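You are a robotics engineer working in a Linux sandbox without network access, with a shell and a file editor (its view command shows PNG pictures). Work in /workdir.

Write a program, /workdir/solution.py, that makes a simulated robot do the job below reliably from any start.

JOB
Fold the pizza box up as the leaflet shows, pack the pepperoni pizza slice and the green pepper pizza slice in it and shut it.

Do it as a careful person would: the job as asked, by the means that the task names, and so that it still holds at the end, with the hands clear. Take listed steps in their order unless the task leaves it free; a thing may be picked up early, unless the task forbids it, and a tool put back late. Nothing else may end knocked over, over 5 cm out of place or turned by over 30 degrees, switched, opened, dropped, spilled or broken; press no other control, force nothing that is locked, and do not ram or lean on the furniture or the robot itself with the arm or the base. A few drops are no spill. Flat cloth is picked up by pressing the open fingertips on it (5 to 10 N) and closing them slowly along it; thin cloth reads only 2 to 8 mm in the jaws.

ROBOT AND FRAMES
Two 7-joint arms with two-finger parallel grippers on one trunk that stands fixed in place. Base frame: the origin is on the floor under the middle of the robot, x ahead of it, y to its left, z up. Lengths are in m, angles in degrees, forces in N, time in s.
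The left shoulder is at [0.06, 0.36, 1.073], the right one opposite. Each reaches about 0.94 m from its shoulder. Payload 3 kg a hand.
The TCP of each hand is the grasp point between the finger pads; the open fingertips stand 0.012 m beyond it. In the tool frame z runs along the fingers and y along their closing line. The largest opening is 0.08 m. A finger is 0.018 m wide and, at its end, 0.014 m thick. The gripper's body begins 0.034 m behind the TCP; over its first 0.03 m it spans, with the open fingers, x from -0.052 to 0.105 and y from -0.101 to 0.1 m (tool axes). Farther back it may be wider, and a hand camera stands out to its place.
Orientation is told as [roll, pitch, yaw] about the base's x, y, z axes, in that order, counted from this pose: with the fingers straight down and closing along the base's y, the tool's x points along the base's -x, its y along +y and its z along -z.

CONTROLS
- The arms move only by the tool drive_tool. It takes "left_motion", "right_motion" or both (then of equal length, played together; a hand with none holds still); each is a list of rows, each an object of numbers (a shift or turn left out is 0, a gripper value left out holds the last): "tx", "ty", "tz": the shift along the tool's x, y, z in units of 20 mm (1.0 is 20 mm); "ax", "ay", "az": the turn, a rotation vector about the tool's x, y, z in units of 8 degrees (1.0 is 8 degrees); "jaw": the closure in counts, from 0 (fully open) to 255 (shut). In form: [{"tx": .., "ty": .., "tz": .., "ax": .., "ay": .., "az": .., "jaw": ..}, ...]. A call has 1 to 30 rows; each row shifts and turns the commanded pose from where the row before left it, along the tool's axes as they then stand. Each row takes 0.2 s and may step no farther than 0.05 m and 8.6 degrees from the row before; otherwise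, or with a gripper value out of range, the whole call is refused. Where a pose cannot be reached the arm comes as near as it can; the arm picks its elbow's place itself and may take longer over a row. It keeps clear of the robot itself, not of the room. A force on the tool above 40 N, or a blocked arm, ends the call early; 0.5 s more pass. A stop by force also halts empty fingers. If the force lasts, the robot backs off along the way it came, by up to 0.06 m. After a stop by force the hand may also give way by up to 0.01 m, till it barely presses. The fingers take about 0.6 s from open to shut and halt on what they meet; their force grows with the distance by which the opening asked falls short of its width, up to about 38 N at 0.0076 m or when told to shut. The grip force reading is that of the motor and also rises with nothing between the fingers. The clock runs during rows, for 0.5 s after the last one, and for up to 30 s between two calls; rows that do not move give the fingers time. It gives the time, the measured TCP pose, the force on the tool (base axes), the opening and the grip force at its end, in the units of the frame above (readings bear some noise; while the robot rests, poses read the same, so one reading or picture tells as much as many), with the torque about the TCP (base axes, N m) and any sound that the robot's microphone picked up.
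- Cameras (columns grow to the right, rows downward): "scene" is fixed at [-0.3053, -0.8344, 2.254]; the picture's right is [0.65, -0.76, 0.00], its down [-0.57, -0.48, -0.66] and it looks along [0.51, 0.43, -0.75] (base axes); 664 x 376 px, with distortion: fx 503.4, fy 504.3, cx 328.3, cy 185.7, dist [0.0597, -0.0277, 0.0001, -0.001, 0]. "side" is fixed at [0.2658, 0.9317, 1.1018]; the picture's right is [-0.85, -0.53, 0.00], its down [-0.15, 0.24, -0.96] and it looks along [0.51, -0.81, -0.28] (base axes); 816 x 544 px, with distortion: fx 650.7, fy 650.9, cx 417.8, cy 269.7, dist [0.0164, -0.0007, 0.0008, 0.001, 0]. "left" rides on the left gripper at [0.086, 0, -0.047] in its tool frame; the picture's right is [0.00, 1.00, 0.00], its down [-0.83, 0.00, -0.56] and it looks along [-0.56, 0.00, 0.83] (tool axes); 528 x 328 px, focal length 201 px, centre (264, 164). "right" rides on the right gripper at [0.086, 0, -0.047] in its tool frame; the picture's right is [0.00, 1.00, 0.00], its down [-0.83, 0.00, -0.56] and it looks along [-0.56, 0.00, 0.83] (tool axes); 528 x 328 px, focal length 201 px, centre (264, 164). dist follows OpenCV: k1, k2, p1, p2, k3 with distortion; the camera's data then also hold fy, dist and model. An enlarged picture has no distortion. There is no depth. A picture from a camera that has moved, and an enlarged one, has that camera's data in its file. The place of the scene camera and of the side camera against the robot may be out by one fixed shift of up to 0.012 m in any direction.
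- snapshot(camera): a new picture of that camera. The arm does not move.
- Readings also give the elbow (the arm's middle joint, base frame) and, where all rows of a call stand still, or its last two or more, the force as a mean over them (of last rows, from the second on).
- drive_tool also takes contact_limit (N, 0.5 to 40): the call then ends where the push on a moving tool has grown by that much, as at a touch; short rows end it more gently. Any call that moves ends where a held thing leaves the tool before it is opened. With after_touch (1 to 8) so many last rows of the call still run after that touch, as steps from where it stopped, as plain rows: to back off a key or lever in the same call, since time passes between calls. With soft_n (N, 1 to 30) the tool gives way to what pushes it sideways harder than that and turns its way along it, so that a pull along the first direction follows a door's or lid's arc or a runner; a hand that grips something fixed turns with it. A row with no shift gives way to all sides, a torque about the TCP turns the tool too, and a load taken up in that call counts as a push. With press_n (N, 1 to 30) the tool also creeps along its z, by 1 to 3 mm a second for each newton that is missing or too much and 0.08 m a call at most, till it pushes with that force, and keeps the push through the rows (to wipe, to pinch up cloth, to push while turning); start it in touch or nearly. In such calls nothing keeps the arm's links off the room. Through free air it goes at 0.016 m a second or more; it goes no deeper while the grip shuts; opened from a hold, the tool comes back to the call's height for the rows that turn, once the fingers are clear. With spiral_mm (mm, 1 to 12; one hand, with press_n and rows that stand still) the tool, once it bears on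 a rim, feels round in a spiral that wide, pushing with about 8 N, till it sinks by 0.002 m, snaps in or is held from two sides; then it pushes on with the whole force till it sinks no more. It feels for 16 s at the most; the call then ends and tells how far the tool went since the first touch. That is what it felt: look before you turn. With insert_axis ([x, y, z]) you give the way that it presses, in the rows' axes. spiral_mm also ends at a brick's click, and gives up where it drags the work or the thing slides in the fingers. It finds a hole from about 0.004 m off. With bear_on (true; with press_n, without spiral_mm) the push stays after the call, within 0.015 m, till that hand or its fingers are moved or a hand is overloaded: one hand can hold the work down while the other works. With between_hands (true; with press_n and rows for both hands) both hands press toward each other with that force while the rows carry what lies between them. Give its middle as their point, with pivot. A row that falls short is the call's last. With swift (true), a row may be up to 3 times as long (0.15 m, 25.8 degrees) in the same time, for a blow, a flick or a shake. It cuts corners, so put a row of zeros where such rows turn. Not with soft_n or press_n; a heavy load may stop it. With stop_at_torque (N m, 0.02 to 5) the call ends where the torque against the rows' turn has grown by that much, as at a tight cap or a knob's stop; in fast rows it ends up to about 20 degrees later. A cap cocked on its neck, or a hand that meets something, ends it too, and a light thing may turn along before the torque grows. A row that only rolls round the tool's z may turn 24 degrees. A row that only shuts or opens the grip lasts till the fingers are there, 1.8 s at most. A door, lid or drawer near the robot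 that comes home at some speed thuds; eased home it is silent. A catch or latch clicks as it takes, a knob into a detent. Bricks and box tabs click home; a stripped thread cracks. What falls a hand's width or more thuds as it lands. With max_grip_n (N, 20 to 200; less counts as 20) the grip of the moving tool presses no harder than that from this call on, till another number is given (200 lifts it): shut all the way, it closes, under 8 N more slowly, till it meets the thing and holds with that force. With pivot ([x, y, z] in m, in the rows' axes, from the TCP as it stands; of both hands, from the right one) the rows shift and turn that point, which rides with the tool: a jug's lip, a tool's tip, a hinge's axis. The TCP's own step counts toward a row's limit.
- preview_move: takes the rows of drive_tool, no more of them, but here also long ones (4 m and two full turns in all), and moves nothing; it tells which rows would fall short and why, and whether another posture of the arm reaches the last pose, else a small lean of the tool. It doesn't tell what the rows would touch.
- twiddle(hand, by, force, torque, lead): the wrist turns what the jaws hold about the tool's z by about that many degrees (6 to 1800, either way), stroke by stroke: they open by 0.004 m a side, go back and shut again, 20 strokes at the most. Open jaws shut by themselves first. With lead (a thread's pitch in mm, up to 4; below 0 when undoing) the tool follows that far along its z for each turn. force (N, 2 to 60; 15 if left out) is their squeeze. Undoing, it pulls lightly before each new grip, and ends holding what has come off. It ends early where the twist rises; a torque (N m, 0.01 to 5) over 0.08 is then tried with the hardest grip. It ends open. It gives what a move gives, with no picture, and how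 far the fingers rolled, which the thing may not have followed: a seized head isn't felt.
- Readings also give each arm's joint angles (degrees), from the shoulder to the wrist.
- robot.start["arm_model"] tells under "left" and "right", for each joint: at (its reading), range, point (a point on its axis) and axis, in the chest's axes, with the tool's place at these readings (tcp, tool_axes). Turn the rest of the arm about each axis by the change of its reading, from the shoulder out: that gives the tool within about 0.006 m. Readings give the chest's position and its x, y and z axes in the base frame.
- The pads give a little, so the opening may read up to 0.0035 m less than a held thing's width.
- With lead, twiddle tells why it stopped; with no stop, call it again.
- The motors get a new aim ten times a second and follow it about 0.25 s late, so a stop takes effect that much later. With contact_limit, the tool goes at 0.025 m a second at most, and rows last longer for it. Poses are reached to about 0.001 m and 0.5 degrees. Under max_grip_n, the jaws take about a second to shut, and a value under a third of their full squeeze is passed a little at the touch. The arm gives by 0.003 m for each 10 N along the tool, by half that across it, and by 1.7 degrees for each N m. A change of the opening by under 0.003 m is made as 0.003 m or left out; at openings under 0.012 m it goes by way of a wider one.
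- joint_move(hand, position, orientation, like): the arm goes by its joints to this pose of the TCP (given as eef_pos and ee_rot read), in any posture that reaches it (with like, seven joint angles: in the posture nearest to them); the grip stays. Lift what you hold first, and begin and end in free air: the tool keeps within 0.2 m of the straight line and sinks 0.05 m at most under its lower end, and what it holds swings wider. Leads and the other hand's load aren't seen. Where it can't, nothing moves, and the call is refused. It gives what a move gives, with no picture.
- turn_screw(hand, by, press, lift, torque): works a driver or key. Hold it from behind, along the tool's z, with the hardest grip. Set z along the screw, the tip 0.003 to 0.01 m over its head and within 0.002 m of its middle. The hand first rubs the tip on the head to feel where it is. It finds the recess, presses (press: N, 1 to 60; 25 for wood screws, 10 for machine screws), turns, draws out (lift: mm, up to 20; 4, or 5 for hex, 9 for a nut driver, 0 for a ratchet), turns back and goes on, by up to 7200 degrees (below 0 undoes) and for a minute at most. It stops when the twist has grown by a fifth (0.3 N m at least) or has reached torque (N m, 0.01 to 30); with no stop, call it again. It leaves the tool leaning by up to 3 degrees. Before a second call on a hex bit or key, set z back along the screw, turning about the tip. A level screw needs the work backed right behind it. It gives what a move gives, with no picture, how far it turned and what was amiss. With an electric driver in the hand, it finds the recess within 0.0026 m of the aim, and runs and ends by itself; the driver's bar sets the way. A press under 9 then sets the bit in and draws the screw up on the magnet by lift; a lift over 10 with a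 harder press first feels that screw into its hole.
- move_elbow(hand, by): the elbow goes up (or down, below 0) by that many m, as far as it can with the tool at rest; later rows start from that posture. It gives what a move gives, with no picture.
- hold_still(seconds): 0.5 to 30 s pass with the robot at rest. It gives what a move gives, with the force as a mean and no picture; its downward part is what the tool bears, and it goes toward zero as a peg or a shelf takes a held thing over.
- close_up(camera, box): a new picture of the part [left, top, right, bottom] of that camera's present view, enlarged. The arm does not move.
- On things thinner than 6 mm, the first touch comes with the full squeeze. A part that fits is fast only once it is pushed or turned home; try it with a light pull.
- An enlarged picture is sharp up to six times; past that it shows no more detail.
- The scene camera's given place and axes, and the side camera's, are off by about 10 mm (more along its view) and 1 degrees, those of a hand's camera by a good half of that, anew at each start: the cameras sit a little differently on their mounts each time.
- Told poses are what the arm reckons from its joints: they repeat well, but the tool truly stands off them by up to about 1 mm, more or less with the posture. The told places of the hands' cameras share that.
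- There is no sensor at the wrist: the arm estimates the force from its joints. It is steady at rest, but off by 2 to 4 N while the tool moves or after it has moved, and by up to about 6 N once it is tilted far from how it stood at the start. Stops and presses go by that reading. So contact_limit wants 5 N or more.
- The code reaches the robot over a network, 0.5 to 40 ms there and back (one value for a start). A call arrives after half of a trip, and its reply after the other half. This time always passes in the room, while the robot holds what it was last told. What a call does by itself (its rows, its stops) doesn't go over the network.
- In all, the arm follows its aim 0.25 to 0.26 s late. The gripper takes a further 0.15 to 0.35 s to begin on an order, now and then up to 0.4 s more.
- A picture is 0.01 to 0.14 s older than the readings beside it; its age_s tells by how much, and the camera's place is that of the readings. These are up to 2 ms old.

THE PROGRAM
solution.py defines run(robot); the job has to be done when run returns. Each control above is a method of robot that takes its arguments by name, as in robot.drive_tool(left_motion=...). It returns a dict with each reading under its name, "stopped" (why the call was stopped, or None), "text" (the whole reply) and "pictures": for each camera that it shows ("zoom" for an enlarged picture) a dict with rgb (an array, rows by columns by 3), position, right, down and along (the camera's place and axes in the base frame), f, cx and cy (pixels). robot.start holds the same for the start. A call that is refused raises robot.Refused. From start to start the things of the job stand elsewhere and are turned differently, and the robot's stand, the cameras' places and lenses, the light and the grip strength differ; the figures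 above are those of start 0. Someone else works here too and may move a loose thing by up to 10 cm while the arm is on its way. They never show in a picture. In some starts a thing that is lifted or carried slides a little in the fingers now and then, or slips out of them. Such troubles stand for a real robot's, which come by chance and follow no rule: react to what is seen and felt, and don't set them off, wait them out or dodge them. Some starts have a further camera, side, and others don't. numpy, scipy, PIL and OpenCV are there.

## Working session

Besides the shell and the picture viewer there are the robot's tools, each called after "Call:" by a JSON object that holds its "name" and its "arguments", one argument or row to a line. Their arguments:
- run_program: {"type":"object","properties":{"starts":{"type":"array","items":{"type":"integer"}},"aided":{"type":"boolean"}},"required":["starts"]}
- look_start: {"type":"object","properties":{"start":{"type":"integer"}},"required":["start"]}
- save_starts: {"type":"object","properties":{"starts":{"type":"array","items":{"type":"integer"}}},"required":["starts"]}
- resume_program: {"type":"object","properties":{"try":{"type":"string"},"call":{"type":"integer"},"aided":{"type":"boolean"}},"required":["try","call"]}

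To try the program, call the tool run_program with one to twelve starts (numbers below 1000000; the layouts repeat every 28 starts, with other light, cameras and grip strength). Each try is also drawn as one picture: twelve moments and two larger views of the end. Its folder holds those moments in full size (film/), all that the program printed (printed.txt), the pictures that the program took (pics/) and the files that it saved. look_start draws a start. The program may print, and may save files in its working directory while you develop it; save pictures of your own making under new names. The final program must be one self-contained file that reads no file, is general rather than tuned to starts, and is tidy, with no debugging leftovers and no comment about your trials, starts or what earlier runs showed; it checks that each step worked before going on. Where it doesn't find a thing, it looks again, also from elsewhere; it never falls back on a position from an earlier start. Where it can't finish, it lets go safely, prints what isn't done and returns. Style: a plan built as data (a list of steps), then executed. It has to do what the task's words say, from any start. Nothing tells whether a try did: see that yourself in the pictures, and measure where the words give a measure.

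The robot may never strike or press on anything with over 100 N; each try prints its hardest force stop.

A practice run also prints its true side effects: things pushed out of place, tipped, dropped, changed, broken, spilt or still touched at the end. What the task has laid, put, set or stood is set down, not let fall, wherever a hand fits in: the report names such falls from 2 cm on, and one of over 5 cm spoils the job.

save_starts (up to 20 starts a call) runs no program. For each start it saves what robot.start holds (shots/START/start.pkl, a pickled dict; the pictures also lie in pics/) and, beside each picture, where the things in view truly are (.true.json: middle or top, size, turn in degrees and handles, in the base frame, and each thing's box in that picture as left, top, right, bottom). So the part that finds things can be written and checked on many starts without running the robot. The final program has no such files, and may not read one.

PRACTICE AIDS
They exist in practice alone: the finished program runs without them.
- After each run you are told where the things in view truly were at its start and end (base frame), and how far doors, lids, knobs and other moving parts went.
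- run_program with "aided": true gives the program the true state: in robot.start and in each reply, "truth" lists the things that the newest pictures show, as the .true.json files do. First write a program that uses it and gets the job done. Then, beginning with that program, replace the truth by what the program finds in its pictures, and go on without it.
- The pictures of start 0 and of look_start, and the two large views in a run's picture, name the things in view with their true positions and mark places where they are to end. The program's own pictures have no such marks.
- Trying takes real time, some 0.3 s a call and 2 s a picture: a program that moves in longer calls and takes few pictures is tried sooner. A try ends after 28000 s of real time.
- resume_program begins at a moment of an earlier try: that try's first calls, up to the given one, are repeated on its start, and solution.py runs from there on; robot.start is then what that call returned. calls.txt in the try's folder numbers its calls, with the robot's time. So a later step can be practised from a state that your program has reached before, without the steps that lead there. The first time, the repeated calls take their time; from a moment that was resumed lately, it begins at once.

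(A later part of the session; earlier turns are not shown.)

View /workdir/dev/a.png

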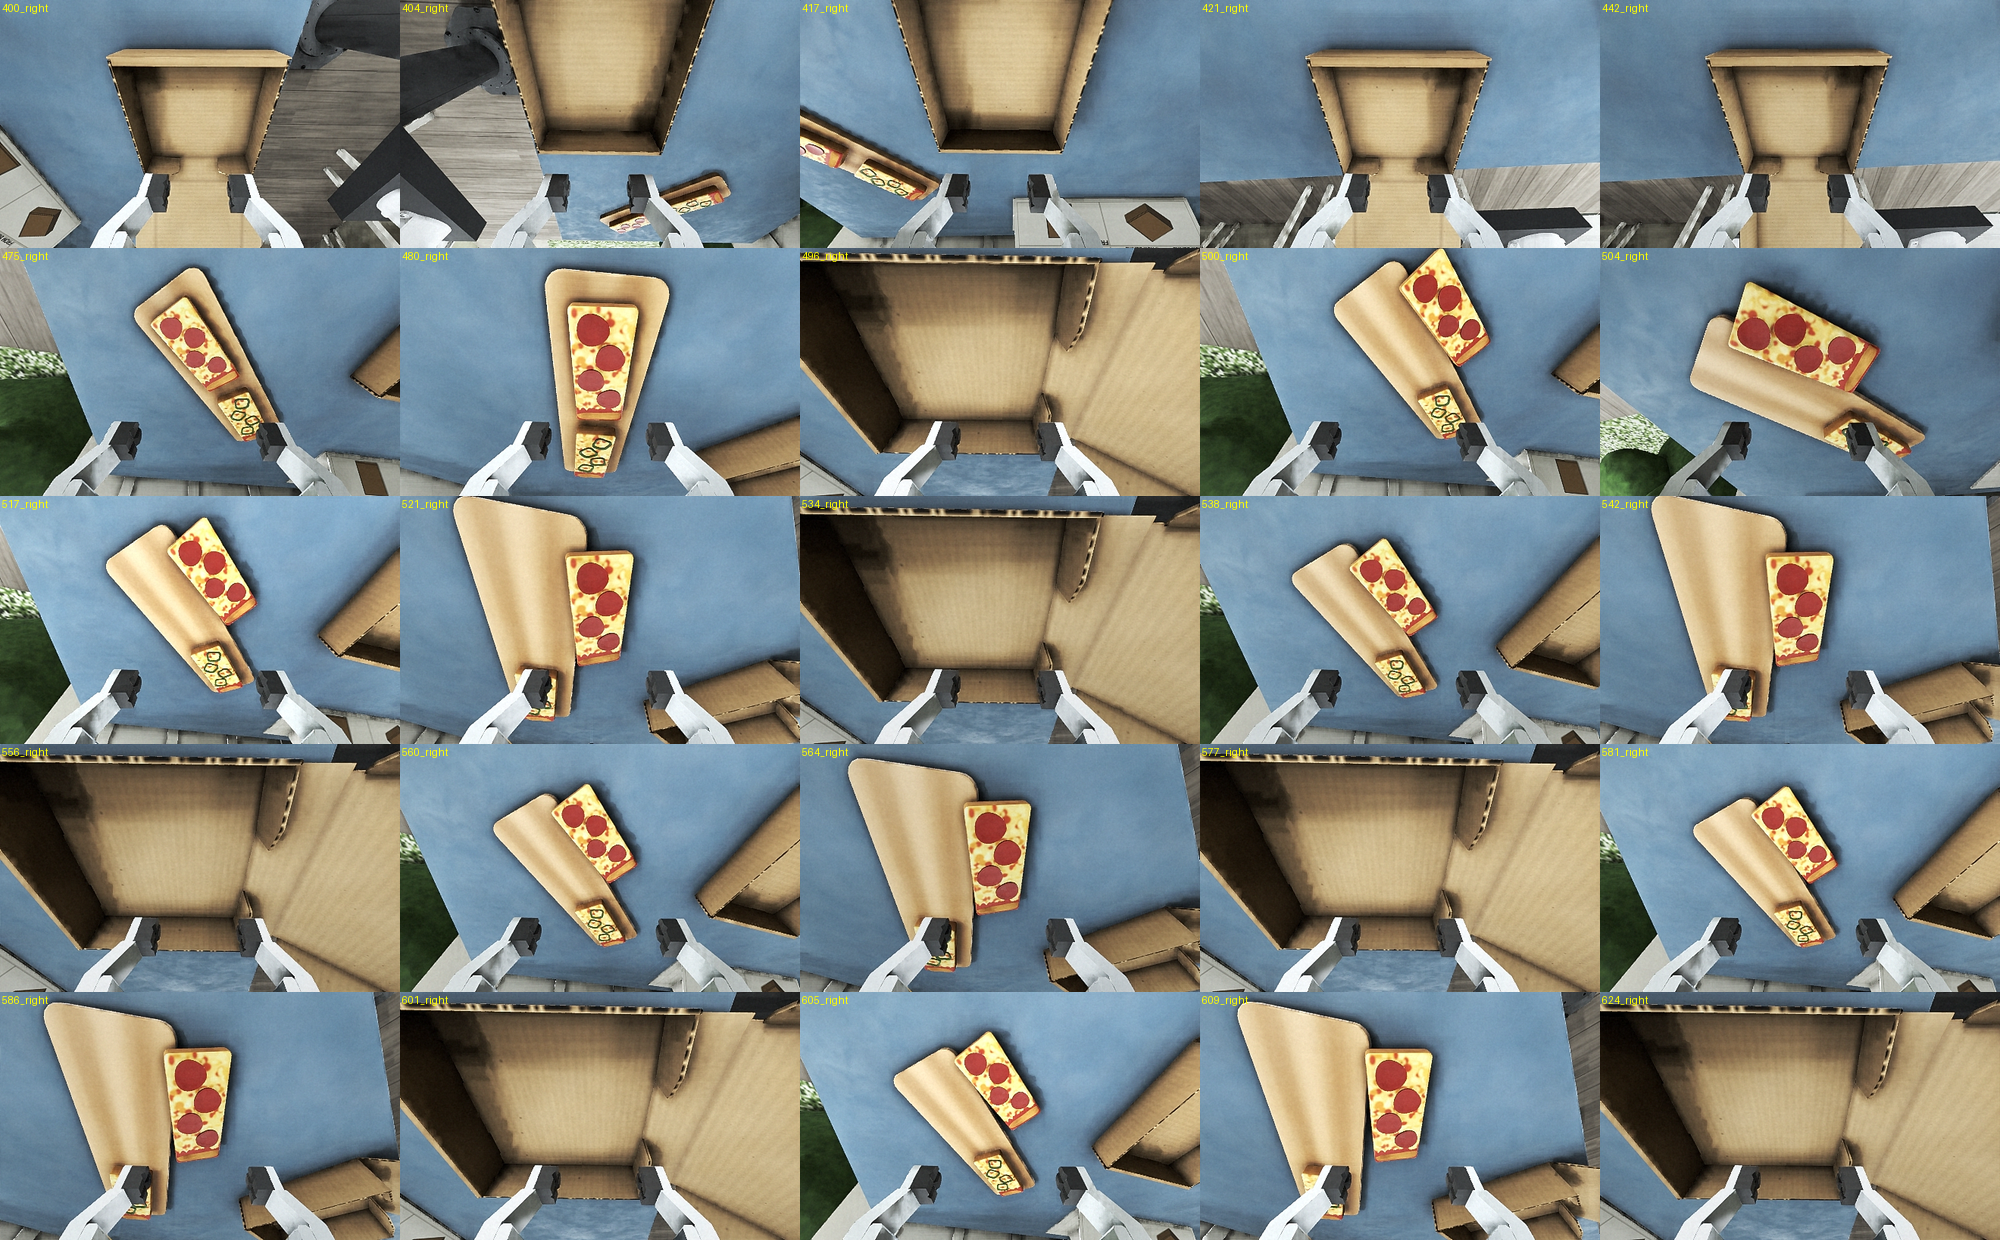

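```bash
cd /workdir; md5sum solution.py dev/final_v3.txt; cat src/h_pack.py; cat src/i_plan.py
```

```text
358b5e879defad3fbc0a32956bbe17c9  solution.py
358b5e879defad3fbc0a32956bbe17c9  dev/final_v3.txt


PLACES = (45.0, -31.0)
OVER_WALL, SUNK, WIDTH = 76.0, 3.0, 54.0


class Clasp:
    """The right hand's light hold on a slice, by its long sides."""

    hand = "right"

    def __init__(self, yaw, along=0.0, lean=0.0, tilt=0.0):
        self.yaw, self.along, self.lean, self.tilt = yaw, along, lean, tilt
        self.name, self.rest = None, None

    def pose(self, where, up=0.0, gap=None):
        """The jaws across a slice, their lowest corner a little above what it lies on."""
        R = grip(self.yaw, (U, self.lean), (V, self.tilt))
        drop = (R @ (vec(0, 0, 12) - lowest(R, 66)))[2]
        return where.pose((0, self.along, drop + up + 2 - SLICE), R, gap=gap)

    def spare(self, cell, where, up=0.0):
        pose = self.pose(where, up)
        return cell.rig.arms[self.hand].spare(pose.p, pose.R[:, 2])

    def easy(self, cell, *places):
        """Whether the arm can come down on a slice and hold it like this at each of some places, with the wrist's roll clear of its stops."""
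        low, high = cell.rig.arms[self.hand].range[6] + (8, -8)
        angles, miss = cell.rig.postures(self.hand, [self.pose(places[0], 170), *map(self.pose, places)])
        return miss < 1 and all(low < q[6] < high for q in angles)

    def felt(self, cell):
        """Whether the jaws bear on something. The force is so light that a low reading is averaged with further ones."""
        readings = [cell.rig.squeeze(self.hand)]
        while np.mean(readings) < 0.9 and len(readings) < 3:
            cell.rig.wait(0.5)
            readings.append(cell.rig.squeeze(self.hand))
        return np.mean(readings) >= 0.35

    def take(self, cell, name, then):
        """Comes down over a slice and takes hold of it."""
        rig, seen = cell.rig, cell.slices[name]
        cell.travel(self.hand, self.pose(seen, 70, 66), [self.pose(seen), self.pose(then)])
        where, score = spot_slice(cell, name, seen.origin, 20)
        if score < MATCH or np.linalg.norm((where.origin - seen.origin)[:2]) > 12 or abs(wrap(where.yaw - seen.yaw)) > 10:
            raise Trouble("the %s slice has been moved" % name)
        rig.move(self.hand, self.pose(where, 25), step=20)
        rig.move(self.hand, self.pose(where, 4), step=6)
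        rig.move(self.hand, rig.settle(self.hand, self.pose(where, 3))(self.pose(where)), step=2)
        cell.hold, self.name, self.rest = self, name, where
        self.close(cell)
        return where

    def close(self, cell):
        """Closes till the jaws just bear on the slice. Jaws that chatter on it read too narrow and may let it slide, so they try again."""
        rig, aim = cell.rig, cell.rig.aim[self.hand]
        for tries, less in enumerate((0.7, 0.7, 0.7, 0.7, 0.7, 0.9, 0.9, 1.1, 1.3, 2.0)):
            rig.jaws(self.hand, WIDTH + 9, 3)
            rig.jaws(self.hand, WIDTH - less, 4)
            rig.wait(1.0)
            rig.aim[self.hand] = Pose(aim.p, aim.R)
            note(cell, self.hand, "clasp %.1f %.1f" % (less, rig.squeeze(self.hand)))
            if self.felt(cell) and (rig.gap(self.hand) > WIDTH - 1.4 or tries > 2):
                return
        raise Trouble("the jaws get no hold on the %s slice" % self.name)

    def draw(self, cell, goal):
        """Draws the slice along what it lies on."""
        cell.rig.move(self.hand, self.pose(self.rest, 2), self.pose(goal, 2), step=10)
        self.rest = goal

    def carry(self, cell, goal):
        """Takes the slice lengthwise over the box's side to above a goal, with room for it to slide down. Tells whether it is still held."""
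        aim, outside = cell.rig.aim[self.hand], np.abs(cell.box.local(self.rest.origin)).max() > 150
        off, up, over = aim.shifted(8 * Z), *(self.pose(each, TABLE + OVER_WALL + SLICE - each.origin[2]) for each in (self.rest, goal))
        beside = over.shifted(cell.box.way(outside * max(cell.box.local(up.p)[0], -170), 0, 0))
        cell.rig.play({self.hand: aim.towards(off, 4, 8) + off.towards(up, 18, 8) + up.towards(beside, 35, 8) + beside.towards(over, 35, 8)})
        note(cell, self.hand, "over %.1f" % cell.rig.squeeze(self.hand))
        self.rest, aloft = goal, vec(*goal.origin[:2], TABLE + OVER_WALL + SLICE - 2)
        return self.felt(cell) or find_slice(cell.view(cell.shoot(self.hand)), self.name, aloft, 10)[1] > 0.35

    def set_down(self, cell):
        """Lowers the slice to its goal, or takes it back if it is stuck on the way. Empty jaws stay higher, as it may lie under them."""
        rig, low, cell.hold = cell.rig, self.pose(self.rest, SUNK), None
        cell.slices[self.name] = self.rest
        aim = rig.aim[self.hand]
        height = aim.p[2] - low.p[2]
        if height > 20:
            rig.move(self.hand, aim.shifted(45 * Z), low.shifted((height + 45) * Z), low.shifted(15 * Z), step=25)
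        if height > 0 and self.felt(cell) and np.linalg.norm((rig.aim[self.hand].p - low.p)[:2]) < 10:
            rig.move(self.hand, low, step=5)

    def release(self, cell):
        self.set_down(cell)
        note(cell, self.hand, "down")
        cell.rig.jaws(self.hand, 60, 4)
        cell.rig.shift(self.hand, 65 * Z, step=20)


def square_clasp(where):
    """The clasp over a slice's middle that suits the wrist."""
    return Clasp(min((-90, 90), key=lambda yaw: abs(wrap(where.yaw + yaw - 40))))


def levelled(cell, where):
    """The axes of a slanting slice, turned toward level as far as the hand needs to reach it with its body over the box's walls."""
    normal = where.axes[:, 2]
    slant = np.cross(normal, Z) * np.degrees(np.arccos(normal[2])) / (np.hypot(*normal[:2]) + 1e-9)
    for share in np.linspace(0, 1, 11):
        frame = Frame(where.origin, turn(slant, share) @ where.axes)
        clasp = square_clasp(frame)
        if min(clasp.spare(cell, frame, up) for up in (0, 170)) > 15 and hull(clasp.pose(frame))[2:, 2].min() > TABLE + 52:
            break
    return frame


def spot_slice(cell, name, around, radius):
    """A slice near a point in a new picture, and how well it matches. It counts as lying flat unless it matches clearly better higher up."""
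    shot = cell.view(cell.shoot(Clasp.hand))
    found, score = best_of(find_slice(shot, name, vec(*around[:2], TABLE + level + SLICE), radius) for level in (BOARD, 0))
    if np.abs(cell.box.local(found.origin)[:2]).max() < 90:
        found, score = find_slice(shot, name, vec(*found.origin[:2], TABLE + CARD + SLICE), 12)
    fallen, match = find_fallen(shot, name, around, radius)
    print("FALLEN", "%.2f %.2f" % (score, match), cell.box.local(fallen.origin), np.degrees(np.arcsin(fallen.axes[2, :2])))
    if match - 0.08 > max(score, MATCH) and fallen.origin[2] > found.origin[2] + 7:
        found, score = levelled(cell, fallen), match
    print("SLICE", name, found.origin, found.yaw, "%.2f" % score, slicerr(cell, name, found))
    return found, score


def sight_slice(cell, name):
    """Looks at a slice from nearby. If it is not there, looks round there, along the way to the box and in the box, from several sides."""
    hand, last = Clasp.hand, cell.slices[name].origin

    def look(spot, height, radius, swing=0):
        yaw = np.degrees(np.arctan2(*(spot - cell.rig.arms[hand].points[1])[1::-1]))
        cell.travel(hand, cell.within(hand, Pose((*spot[:2], TABLE + height), grip(yaw + swing), 80)))
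        found, score = spot_slice(cell, name, spot, radius)
        return found if score > MATCH else None

    searches = [(last, 260, 200), ((last + cell.box.origin) / 2, 290, 400, 35), (cell.box.origin, 240, 200), (last, 300, 450, -35)]
    found = look(last, 155, 60)
    while found is None and searches:
        rough = look(*searches.pop(0))
        found = rough and look(rough.origin, 155, 40)
    if found is None:
        raise Trouble("the %s slice is not to be seen" % name)
    cell.slices[name] = found
    return found


def fetch_slice(cell, name):
    """Takes a far slice by its near end with a leaning hand, and draws it along the board to where the hand can stand over it."""
    where, shoulder = cell.slices[name], cell.rig.arms[Clasp.hand].points[1]
    vacated = (cell.vacated or where).origin
    toward = (shoulder - where.origin) * (1, 1, 0)
    for share in np.linspace(0, 1, 11):
        goal = Frame(where.origin + share * (vacated - where.origin) * (1, 1, 0) + 22 * toward / np.linalg.norm(toward), where.yaw)
        if Clasp(90).spare(cell, goal) > 30:
            break
    near = np.sign(where.local(shoulder)[1])
    clasps = [Clasp(yaw * near, along * near, -lean * near, tilt)
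              for yaw, most in ((90, 35), (-90, 20)) for lean in range(10, most + 1, 5) for along in (25, 45) for tilt in (-6, 0, 6)]
    clasps.sort(key=lambda each: lack(each.spare(cell, where), 25, 5) + abs(each.lean) / 20 + abs(each.tilt) / 3 + abs(each.along) / 50)
    clasp = next((each for each in clasps if each.spare(cell, where) > 3 and each.easy(cell, where, goal)), clasps[0])
    print("FETCH", clasp.__dict__, clasp.spare(cell, where), goal.origin, Clasp(90).spare(cell, goal))
    clasp.take(cell, name, goal)
    clasp.draw(cell, goal)
    clasp.release(cell)


def slice_place(box, v, yaw=90):
    """Where a slice is to lie in the box, turned so that a clasp's jaws close along the box."""
    return Frame(box.point(0, v, CARD + SLICE + 0.7), box.yaw - yaw)


def pack_strokes(cell):
    return [(Clasp.hand, [Clasp(90).pose(slice_place(LOCAL, v))]) for v in PLACES[len(cell.packed):]]


def in_place(cell, where):
    """Whether a slice lies flat in the next place in the box. The first one has to leave room for the fingers that bring the second."""
    goal = slice_place(cell.box, PLACES[len(cell.packed)])
    off = np.abs([*cell.box.local(where.origin) - cell.box.local(goal.origin), wrap(2 * (where.yaw - goal.yaw)) / 2])
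    print("PLACED", off)
    return (off < ((30, 25, 8, 25) if cell.packed else (30, 8, 8, 14))).all()


def lay_slice(cell, name):
    """Carries a slice to the next place in the box and looks where it has come to lie. Tells whether it stayed in the jaws on the way."""
    hand, clasp = Clasp.hand, square_clasp(cell.slices[name])
    goal = slice_place(cell.box, PLACES[len(cell.packed)], clasp.yaw)
    where = clasp.take(cell, name, goal)
    cell.astray, cell.vacated = name, cell.vacated or where
    if not clasp.carry(cell, goal):
        cell.hold = None
        return False
    cell.rig.move(hand, clasp.pose(goal, 18), step=16)
    clasp.release(cell)
    cell.rig.move(hand, clasp.pose(slice_place(cell.box, 10, clasp.yaw), 135, 80), step=20)
    cell.look(hand)
    found, score = spot_slice(cell, name, cell.box.origin, 70)
    cell.slices[name] = found if score > MATCH else where
    return True


def pack_slice(cell):
    """Lays the nearer of the slices that are left into the box, and sees that it lies there."""
    name = cell.astray or max((each for each in SLICES if each not in cell.packed), key=lambda each: Clasp(90).spare(cell, cell.slices[each]))
    cell.aside(other(Clasp.hand))
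    for _ in range(3):
        if Clasp(90).spare(cell, sight_slice(cell, name)) > 5:
            break
        fetch_slice(cell, name)
    if not in_place(cell, cell.slices[name]) and not lay_slice(cell, name):
        print("The %s slice slipped from the jaws." % name)
        return
    if not in_place(cell, cell.slices[name]):
        raise Trouble("the %s slice does not lie in its place in the box" % name)
    cell.packed, cell.astray = cell.packed + [name], None
    if len(cell.packed) == len(SLICES):
        cell.room.low = BOARD


# A step: what it does, the test of its being done, the hands' strokes on the box and a place of the box that suits them,
# and the shapes in which a failed attempt may leave the box.
Step = namedtuple("Step", "words action done strokes handy shapes", defaults=(None, None, ()))
GOES = 8
ACROSS, ASLANT, FACING = (630, 100, 2), (620, 150, 20), (640, 100, 85)


def sides_up(count):
    return lambda cell: sum(cell.angle(SIDES[s] + " side") >= UPRIGHT for s in SIDES) >= count or "right" in cell.calibrated


def folded(least, *names):
    return lambda cell: cell.angle(*names) >= least


def lid_raised(cell):
    return cell.angle(*LID) >= 24 or cell.angle("left wing") >= 35


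def lid_shut(cell):
    return cell.angle(*LID) >= SHUT and cell.angle("flap") >= 70


def ears_step(words, e):
    return Step(words, partial(fold_ears, e=e), lambda cell: min(map(cell.angle, ears(e))) > 60, partial(ear_strokes, e=e), ACROSS, ear_shapes(e))


def rim_step(name, pinch, handy):
    return Step("bend the lid's " + name, partial(bend_rim, name=name, pinch=pinch), folded(35, name),
                partial(rim_strokes, name=name, pinch=pinch), handy, [{name: angle} for angle in (0, 30, 60)])


SIDE_SHAPES = [{SIDES[s] + " side": angle} for s in SIDES for angle in (15, 40, 80)]
PLAN = [
    Step("find the box and the slices", lambda cell: cell.survey(), lambda cell: cell.room is not None),
    Step("gauge the left camera", lambda cell: cell.calibrate("left"), lambda cell: "left" in cell.calibrated),
    Step("fold up one side", fold_side, sides_up(1), shapes=SIDE_SHAPES),
    Step("fold up the other side", fold_side, sides_up(2), side_strokes, ACROSS, SIDE_SHAPES),
    Step("gauge the right camera", lambda cell: cell.calibrate("right"), lambda cell: "right" in cell.calibrated),
    ears_step("fold in the back ears", 1),
    ears_step("fold in the front ears", -1),
    Step("roll the front wall over the ears and lock it", roll_front, folded(78, "front wall"), front_strokes, ACROSS, FRONT_SHAPES),
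    Step("raise the back wall and the lid", raise_lid, lid_raised, lid_strokes, ACROSS, [swung(angle) for angle in (0, 20, 40)]),
    rim_step("flap", NEAR_PINCH, ASLANT),
    rim_step("right wing", NEAR_PINCH, FACING),
    rim_step("left wing", FAR_PINCH, FACING),
    Step("pack one slice", pack_slice, lambda cell: len(cell.packed) > 0, pack_strokes, FACING),
    Step("pack the other slice", pack_slice, lambda cell: len(cell.packed) > 1, pack_strokes, FACING),
    Step("swing the lid over with its wings inside", tuck_wings, folded(135, *LID), tuck_strokes, FACING, LID_SHAPES),
    Step("shut the lid with its flap inside", shut_lid, lid_shut, shapes=LID_SHAPES),
]


def retreat(cell):
    """Backs both hands away from the work; one that holds something goes last, and sets it down first."""
    rig = cell.rig

    def set_down(hand):
        if cell.hold and cell.hold.hand == hand:
            cell.hold.set_down(cell)

    def let_go(hand):
        if rig.aim[hand].p[2] < TABLE + 280:
            now, gap = rig.pose(hand), rig.gap(hand)
            rig.move(hand, now.back(2), step=3)
            rig.play({hand: [now.back(2 + k, min(gap + 25, 80) if gap > 0.8 else 0) for k in range(1, 6)]})
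            rig.move(hand, now.back(50), step=10)

    def rise(hand):
        rig.shift(hand, Z * max(0, TABLE + 300 - rig.aim[hand].p[2]), step=25)

    for hand in sorted(HANDS, key=lambda each: cell.hold is not None and cell.hold.hand == each):
        for action in (set_down, let_go, rise, cell.park):
            try:
                rig.patience = PATIENCE
                action(hand)
            except (Trouble, rig.robot.Refused) as trouble:
                print("While backing off: %s." % trouble)


def execute(cell, plan):
    """Does the first step that is not done, till none is left or one has taken too many goes. Gives the steps left."""
    goes, failed = Counter(), None
    while True:
        left = [step for step in plan if step is failed or not step.done(cell)]
        if not left or goes[left[0].words] >= GOES:
            return left
        step, cell.rig.patience = left[0], PATIENCE
        goes[step.words] += 1
        begin(cell, step)
        try:
            if failed:
                cell.relocate(failed.shapes)
                failed = None
                continue
            if step.strokes and cell.angle(*LID) < 70:
                later = [each.strokes(cell) for each in left[1:] if each.handy == step.handy]
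                arrange(cell, step.strokes(cell), later, step.handy, goes[step.words])
            if not step.done(cell):
                step.action(cell)
        except (Trouble, ValueError, cell.rig.robot.Refused) as trouble:
            print("Could not %s: %s." % (step.words, trouble))
            failed = failed or (step if cell.room else None)
            retreat(cell)


def run(robot):
    cell = Cell(robot)
    left = execute(cell, PLAN)
    retreat(cell)
    print("Not done: %s." % "; ".join(step.words for step in left) if left else "The box is folded, packed and shut.")
```

```bash
cd /workdir; cat dev/mk.sh; cat dev/full2.py; cat dev/hooks.py; cat dev/x99.py; cat dev/x97.py; ls runs | tail -30
```

```text
#!/bin/bash
# mk.sh driver.py [statefile]
cd /workdir; { cat src/[a-y]_*.py dev/armmodel.txt
if [ -n "$2" ]; then echo "STATE='$(cat $2)'; N0=$((10#$(basename $2 .b64 | tr -d a-z))); AIDED=True"; else echo "STATE=None; N0=0; AIDED=False"; fi
cat dev/hooks.py $1; } > solution.py; python3 -m py_compile solution.py
_begin=begin
def begin(cell,step):
    global VERBOSE
    VERBOSE='pack' in step.words
    _begin(cell,step)

# ---------------- dev only ----------------
import pickle, sys, time
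from PIL import Image
_log=open('log.txt','w'); _print=print
def print(*a,**k):
    _print(*a,**k,file=_log); _log.flush()
np.set_printoptions(suppress=True,linewidth=220,precision=1)
def _seg(a,b,n=8): return a+(b-a)*np.linspace(0,1,n)[:,None]
HB=[((-9,9),(-54,54),(-5,12)),((-24,24),(-101,101),(-60,-34)),((-31,31),(-103,103),(-108,-60)),((-53,-28),(-18,18),(-80,-43)),((75,108),(-17,17),(-81,-48))]
def _boxpts(bx,d=12):
    g=[np.linspace(a,b,max(2,int((b-a)/d)+1)) for a,b in bx]
    return np.stack(np.meshgrid(*g),-1).reshape(-1,3)
HP=np.vstack([_boxpts(b) for b in HB[1:]])
def spheres(arm,q):
    P,A,p,R=arm.forward(np.array(q,float)); z=R[:,2]
    S=[np.c_[_seg(P[0],P[2]),[65]*8],np.c_[_seg(P[2],P[3],3),[68]*3],np.c_[_seg(P[3],P[4],10),[58]*10],np.c_[_seg(P[4],p-210*z,3),[55]*3],np.c_[_seg(p-250*z,p-150*z,4),[52,52,48,44]]]
    b=-arm.outward*A[5]; f=(P[3]-P[4])/np.linalg.norm(P[3]-P[4])
    S.append(np.array([[*(P[4]+75*b),55],[*(P[4]+85*b+50*f),40],[*(P[4]+80*b+100*f),35],[*(P[4]+55*b+160*f),40]]))
    return np.vstack(S),p,R
def boxdist(pts,p,R,gap):
    L=(pts-p)@R; out=[]
    for i,b in enumerate(HB):
        b=np.array(b,float)
        if i==0: b[1]=(-gap/2-24,gap/2+24); b[2]=(-34,12)
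        d=np.maximum(b[:,0]-L,L-b[:,1]); out.append(np.linalg.norm(np.maximum(d,0),axis=1)+np.minimum(d.max(1),0))
    return np.min(out,0)
def clearance(rig):
    S={h:spheres(rig.arms[h],rig.read[h+'_joint angles']) for h in HANDS}
    a,b=S['left'][0],S['right'][0]
    arm=(np.linalg.norm(a[:,None,:3]-b[None,:,:3],axis=2)-a[:,3:]-b[:,3]).min()
    hand=1e9
    for h,o in(('left','right'),('right','left')):
        s,p,R=S[h]; s2,p2,R2=S[o]
        hand=min(hand,(boxdist(s2[:,:3],p,R,rig.gap(h))-s2[:,3]).min(),boxdist(HP@R2.T+p2,p,R,rig.gap(h)).min())
    return round(arm),round(hand)
def tableclear(arm,q,edge=430):
    S=spheres(arm,q)[0]; return round(float((np.hypot(np.maximum(S[:,2]-740,0),np.maximum(edge-S[:,0],0))-S[:,3]).min()))
def handclear(P,g):
    out=1e9
    for h,o in(('left','right'),('right','left')):
        z=P[o].R[:,2]; p=P[o].p
        out=min(out,boxdist(HP@P[o].R.T+p,P[h].p,P[h].R,g[h]).min(),(boxdist(_seg(p-250*z,p-150*z,4),P[h].p,P[h].R,g[h])-[52,52,48,44]).min())
    return out
HIDE=[]; TIMES=Counter()
import base64,zlib,os
_Rig=Rig
SHORT=lambda k:k.replace('left ','L').replace('right ','R').replace('front ','f').replace('back ','b').replace('lid w','w').replace('lid f','f').replace(' ','')
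class Rig(_Rig):
    def __init__(s,robot):
        s.T={}; s.near={}; s.k=0; s.cams={}; s.n=N0; s.robot=robot; s.aided='truth' in robot.start or AIDED
        st=dict(robot.start)
        s.eat(st)
        if 'left_eef_pos' not in st or 'chest position' not in st: st.update(robot.hold_still(seconds=0.5)); s.n+=1
        st.setdefault('arm_model',ARM_MODEL)
        class P: pass
        p=P(); p.start=st
        _Rig.__init__(s,p); s.robot=robot
    def eat(s,r):
        for t in r.get('truth',[]) or []: s.T[t['name'].replace('pizza box ','')]=t; t['n']=s.n
    def call(s,name,**a):
        t=time.time()
        try: r=_Rig.call(s,name,**a); TIMES[name]+=time.time()-t; TIMES['n'+name]+=1
        except s.robot.Refused as e:
            s.n+=1; print('REFUSED',s.n,name,str(e)[:200]); raise
        s.n+=1; s.eat(r)
        if r.get('stopped'): print('STOP',s.n,name,r['stopped'][:60],[(s.force(h).round(),round(s.gap(h),1)) for h in HANDS if h+' hand' in r['stopped']])
        for l in r['text'].split('\n'):
            if 'out of reach' in l: print('SHORT',s.n,l[:160])
            if 'sound' in l or 'heard' in l: print('SOUND',s.n,l[:100])
        if name in('drive_tool','joint_move'):
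            c=clearance(s)
            c=(*c,*[tableclear(s.arms[h],s.read[h+'_joint angles']) for h in HANDS])
            if min(c)<6: print('CLEAR',s.n,c)
            for h in HANDS:
                q=np.array(s.read[h+'_joint angles']); m=np.minimum(q-s.arms[h].range[:,0],s.arms[h].range[:,1]-q)
                if m.min()<5 and s.near.get((h,m.argmin()),-99)<s.n-25: s.near[h,m.argmin()]=s.n; print('JOINT',s.n,h,m.argmin()+1,q.round())
        return r
    def play(s,paths,*o):
        n=max(map(len,paths.values())); g={h:s.gap(h) for h in HANDS}; worst=1e9
        for i in range(n):
            P={h:(paths[h][min(i,len(paths[h])-1)] if h in paths else s.aim[h]) for h in HANDS}
            for h in HANDS: g[h]=g[h] if P[h].gap is None else P[h].gap
            if np.linalg.norm(P['left'].p-P['right'].p)<330: worst=min(worst,handclear(P,g))
        if worst<6: print('HANDS near',s.n,round(worst))
        return _Rig.play(s,paths,*o)
    def zoom(s,cam,P,rad):
        if cam not in s.cams: s.cams[cam]=s.call('snapshot',camera=cam)['pictures'][cam]
        pic=s.cams[cam]
        d=P/1000-pic['position']; z=d@pic['along']
        u=pic['cx']+pic['f']*(d@pic['right'])/z; v=pic['cy']+pic['f']*(d@pic['down'])/z; r=pic['f']*rad/1000/z
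        H,W=pic['rgb'].shape[:2]; ru=r*W/H
        return s.call('close_up',camera=cam,box=[int(max(0,u-ru)),int(max(0,v-r)),int(min(W,u+ru)),int(min(H,v+r))])['pictures']['zoom']
    def save(s,img,tag):
        Image.fromarray(img).save('v%03d_%s.png'%(s.n,str(tag).replace(' ','')))
    def true(s):
        M={'pizza box':(0,0),'right side':(91.5,0),'left side':(-91.5,0),'front wall':(0,-96.5),'back wall':(0,96.5)}
        ks=[k for k in M if k in s.T and s.T[k]['n']==s.n]
        if len(ks)<2: return None
        A=np.array([M[k] for k in ks]);Q=1000*np.array([s.T[k].get('pivot',s.T[k]['centre'])[:2] for k in ks]);a=A-A.mean(0);q=Q-Q.mean(0)
        th=np.degrees(np.arctan2((a[:,0]*q[:,1]-a[:,1]*q[:,0]).sum(),(a*q).sum()))
        return Frame((*(Q.mean(0)-turn(Z,th)[:2,:2]@A.mean(0)),740),th)
    def angles(s):
        return ' '.join('%s=%d'%(SHORT(k),round(t['now'])) for k,t in sorted(s.T.items()) if "now" in t and t['n']==s.n and abs(t["now"])>1.5 and not any(x in k for x in HIDE))
def boxerr(cell):
    T=cell.rig.true()
    return '' if T is None else 'err %s'%np.r_[T.local(cell.box.origin)[:2],wrap(cell.box.yaw-T.yaw)]
def slicerr(cell,name,f):
    t=cell.rig.T.get(name+' pizza slice')
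    if not t or t['n']!=cell.rig.n: return ''
    T=Frame(1000*np.array(t['centre']),t['yaw']); return 'err %s'%np.r_[T.local(f.origin),wrap(f.yaw-T.yaw)]
VERBOSE=0; PEEK=None
def note(cell,h,tag,extra=''):
    r=cell.rig; B=cell.box; p=r.pose(h); t=''
    if not VERBOSE: return
    if PEEK and r.aided:
        r.save(r.zoom(PEEK[0],B.point(*PEEK[1]),PEEK[2])['rgb'],tag); t=boxerr(cell)+' '+r.angles()
    print(' ',r.n,tag,h[0],np.ravel(extra) if len(extra) else B.local(p.p+12*p.R[:,2]),'e',(p.p-r.aim[h].p)@B.axes,'F',(r.force(h)@B.axes).round(),'w %.1f %.0f'%(r.gap(h),r.read[h+'_grip_force']),t)
_Cell=Cell
class Cell(_Cell):
    def __init__(s,robot):
        _Cell.__init__(s,robot)
        if STATE:
            d=pickle.loads(zlib.decompress(base64.b64decode(STATE)))
            F=lambda x: Frame(*x)
            s.mounts,s.calibrated,s.folds=d['mounts'],d['calibrated'],d['folds']; s.box=F(d['box']); s.slices={k:F(v) for k,v in d['slices'].items()}
            s.room=Room.__new__(Room); s.room.edge=d['edge']; s.room.maps=[m.astype(np.float32) for m in d['maps']]
            s.rig.aim={h:Pose(*d['aim'][h]) for h in HANDS}; s.__dict__.update(d['more']); s.packed=list(d.get('packed',{})); s.vacated=next((F(v) for v in d.get('packed',{}).values()),None)
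            if len(s.packed)==2: s.room.low=BOARD
    def dump(s,tag=''):
        F=lambda f:(f.origin,f.axes)
        if s.room is None: return
        d=dict(mounts=s.mounts,calibrated=s.calibrated,folds=s.folds,box=F(s.box),slices={k:F(v) for k,v in s.slices.items()},edge=s.room.edge,maps=[np.clip(m,-300,300).astype(np.int16) for m in s.room.maps],aim={h:(a.p,a.R,a.gap) for h,a in s.rig.aim.items()},more={k:v for k,v in s.__dict__.items() if k in('done',)},packed={k:F(s.vacated) for k in s.packed})
        open('state%03d.b64'%s.rig.n,'wb').write(base64.b64encode(zlib.compress(pickle.dumps(d))))
        print('STATE',s.rig.n,tag)
    def shoot(s,hand):
        shot=_Cell.shoot(s,hand)
        if s.box is not None:
            T=s.rig.true()
            pickle.dump(dict(hand=hand,pic=dict(rgb=shot.rgb.astype(np.uint8),f=shot.f,cx=shot.centre[0]+.5,cy=shot.centre[1]+.5,position=shot.origin/1000,right=shot.axes[:,0],down=shot.axes[:,1],along=shot.axes[:,2]),tcp=shot.tcp,mount=s.mounts[hand],box=(s.box.origin,s.box.axes),folds=dict(s.folds),true=T and (T.origin,T.axes),T=dict(s.rig.T),n=s.rig.n,bare=np.packbits(shot.bare)),open('shot%03d.pkl'%s.rig.n,'wb'))
        return shot
    def calibrate(s,hand):
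        _Cell.calibrate(s,hand); print('CAL',s.rig.n,hand,s.mounts[hand],boxerr(s))
    def look(s,hand,*a,**k):
        B=s.box
        try: _Cell.look(s,hand,*a,**k)
        except Trouble:
            print('LOST',s.rig.n,hand,sum(s.fits.values()),s.rig.angles()); raise
        d=np.linalg.norm(s.box.origin-B.origin)+2*abs(wrap(s.box.yaw-B.yaw))
        print('LOOK',s.rig.n,hand[0],np.r_[s.box.origin[:2],s.box.yaw].round(),'moved %.1f'%d,boxerr(s),sum(s.fits.values()),' '.join('%s=%d'%(SHORT(k),round(v)) for k,v in sorted(s.folds.items()) if abs(v)>1.5 and not any(x in k for x in HIDE)),'|',s.rig.angles())
STOP_AT=None
class Enough(Exception): pass
def begin(cell,step):
    cell.dump(step.words)
    if STOP_AT and STOP_AT in step.words: raise Enough()
    if cell.angle('front wall')>78: HIDE[:]=['ear','front wall','inner','top','side']
_run=run
def run(robot):
    t=time.time()
    try: _run(robot); print('TIMES',round(time.time()-t),round(time.process_time()),{k:round(v) for k,v in TIMES.items()})
    except Enough: print('ENOUGH')
    except Exception:
        import traceback; print('CRASH',traceback.format_exc())
DROPS=[(0,45,0),(-60,-31,0),(-20,-31,0),None]
_begin=begin
def begin(cell,step):
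    global VERBOSE
    VERBOSE='pack' in step.words
    _begin(cell,step)
    if 'swing' in step.words: raise Enough()
_carry=Clasp.carry
def carry(s,cell,goal):
    d=DROPS.pop(0) if DROPS else None
    if d: goal=Frame(cell.box.point(d[0],d[1],CARD+SLICE),goal.yaw+d[2])
    r=_carry(s,cell,goal); rig=cell.rig
    aloft=vec(*goal.origin[:2], TABLE + OVER_WALL + SLICE - 2)
    print('HELD',r,'%.2f'%find_slice(cell.view(cell.shoot('right')), s.name, aloft, 10)[1],rig.T[s.name+' pizza slice'])
    if d:
        rig.jaws('right',62,4); rig.jaws('right',53.3,4)
        print('DROP',d,s.felt(cell),'%.2f'%find_slice(cell.view(cell.shoot('right')), s.name, aloft, 10)[1],rig.T[s.name+' pizza slice'])
        return False
    return r
Clasp.carry=carry
VERBOSE=0
def run(robot):
    cell=Cell(robot); rig=cell.rig; cell.survey(); cell.park('left')
    name=max(SLICES,key=lambda each: Clasp(90).spare(cell, cell.slices[each]))
    where=cell.slices[name]
    clasp=Clasp(min((-90, 90), key=lambda yaw: abs(wrap(where.yaw + yaw - 40)))); clasp.name=name
    if clasp.spare(cell,where)<8: print('far'); return
    cell.travel('right', clasp.pose(where, 70, 70), [clasp.pose(where)])
    def truth():
        rig.call('snapshot',camera='right'); t=rig.T[name+' pizza slice']; return Frame(1000*np.array(t['centre'])+5*Z,t['yaw']),t['tilt']
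    def st(): return '%.1f/%.1f'%(rig.gap('right'),rig.squeeze('right'))
    home=None
    for k in range(4):
        where,_=truth(); home=home or where
        if np.linalg.norm(where.origin-home.origin)>30: print('away',where.origin-home.origin); return
        rig.move('right', clasp.pose(where, 25,70), clasp.pose(where, 4), step=12)
        rig.move('right', rig.settle('right', clasp.pose(where, 3))(clasp.pose(where)), step=2)
        clasp.close(cell); a=st()
        aim=rig.aim['right']
        z0=rig.pose('right').p[2]-where.origin[2]
        off,up=aim.shifted(8*Z),aim.shifted(66*Z); far=up.shifted(vec(-90,60,0))
        path=aim.towards(off,4,8)+off.towards(up,18,8)+up.towards(far,30,8)+far.towards(up,30,8)+up.towards(far,30,8)+far.towards(up,30,8)+[up]*3
        n=rig.n; rig.patience=5; rig.play({'right':path})
        f,tilt=truth(); b=st()
        sunk=rig.pose('right').p[2]-f.origin[2]-z0
        print(a,'|',b,'sunk %.1f tilt %d calls %d'%(sunk,tilt,rig.n-n),(f.origin-where.origin)[:2])
        if sunk>15: rig.jaws('right',70,3); continue
        rig.move('right',clasp.pose(home,3+max(sunk-2,0)),step=8); rig.jaws('right',62,3); rig.shift('right',40*Z)
115_start1018
116_start1018
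117_start1018
118_start1018
119_start1018
120_start1018
121_start1020
121_start1021
121_start1022
121_start1023
121_start1024
121_start1025
121_start1026
121_start1027
121_start1028
121_start1029
121_start1030
121_start1031
122_start1028
122_start1032
122_start1033
122_start1034
122_start1035
122_start1036
122_start1037
122_start1038
122_start1039
122_start1040
122_start1041
122_start1042
```

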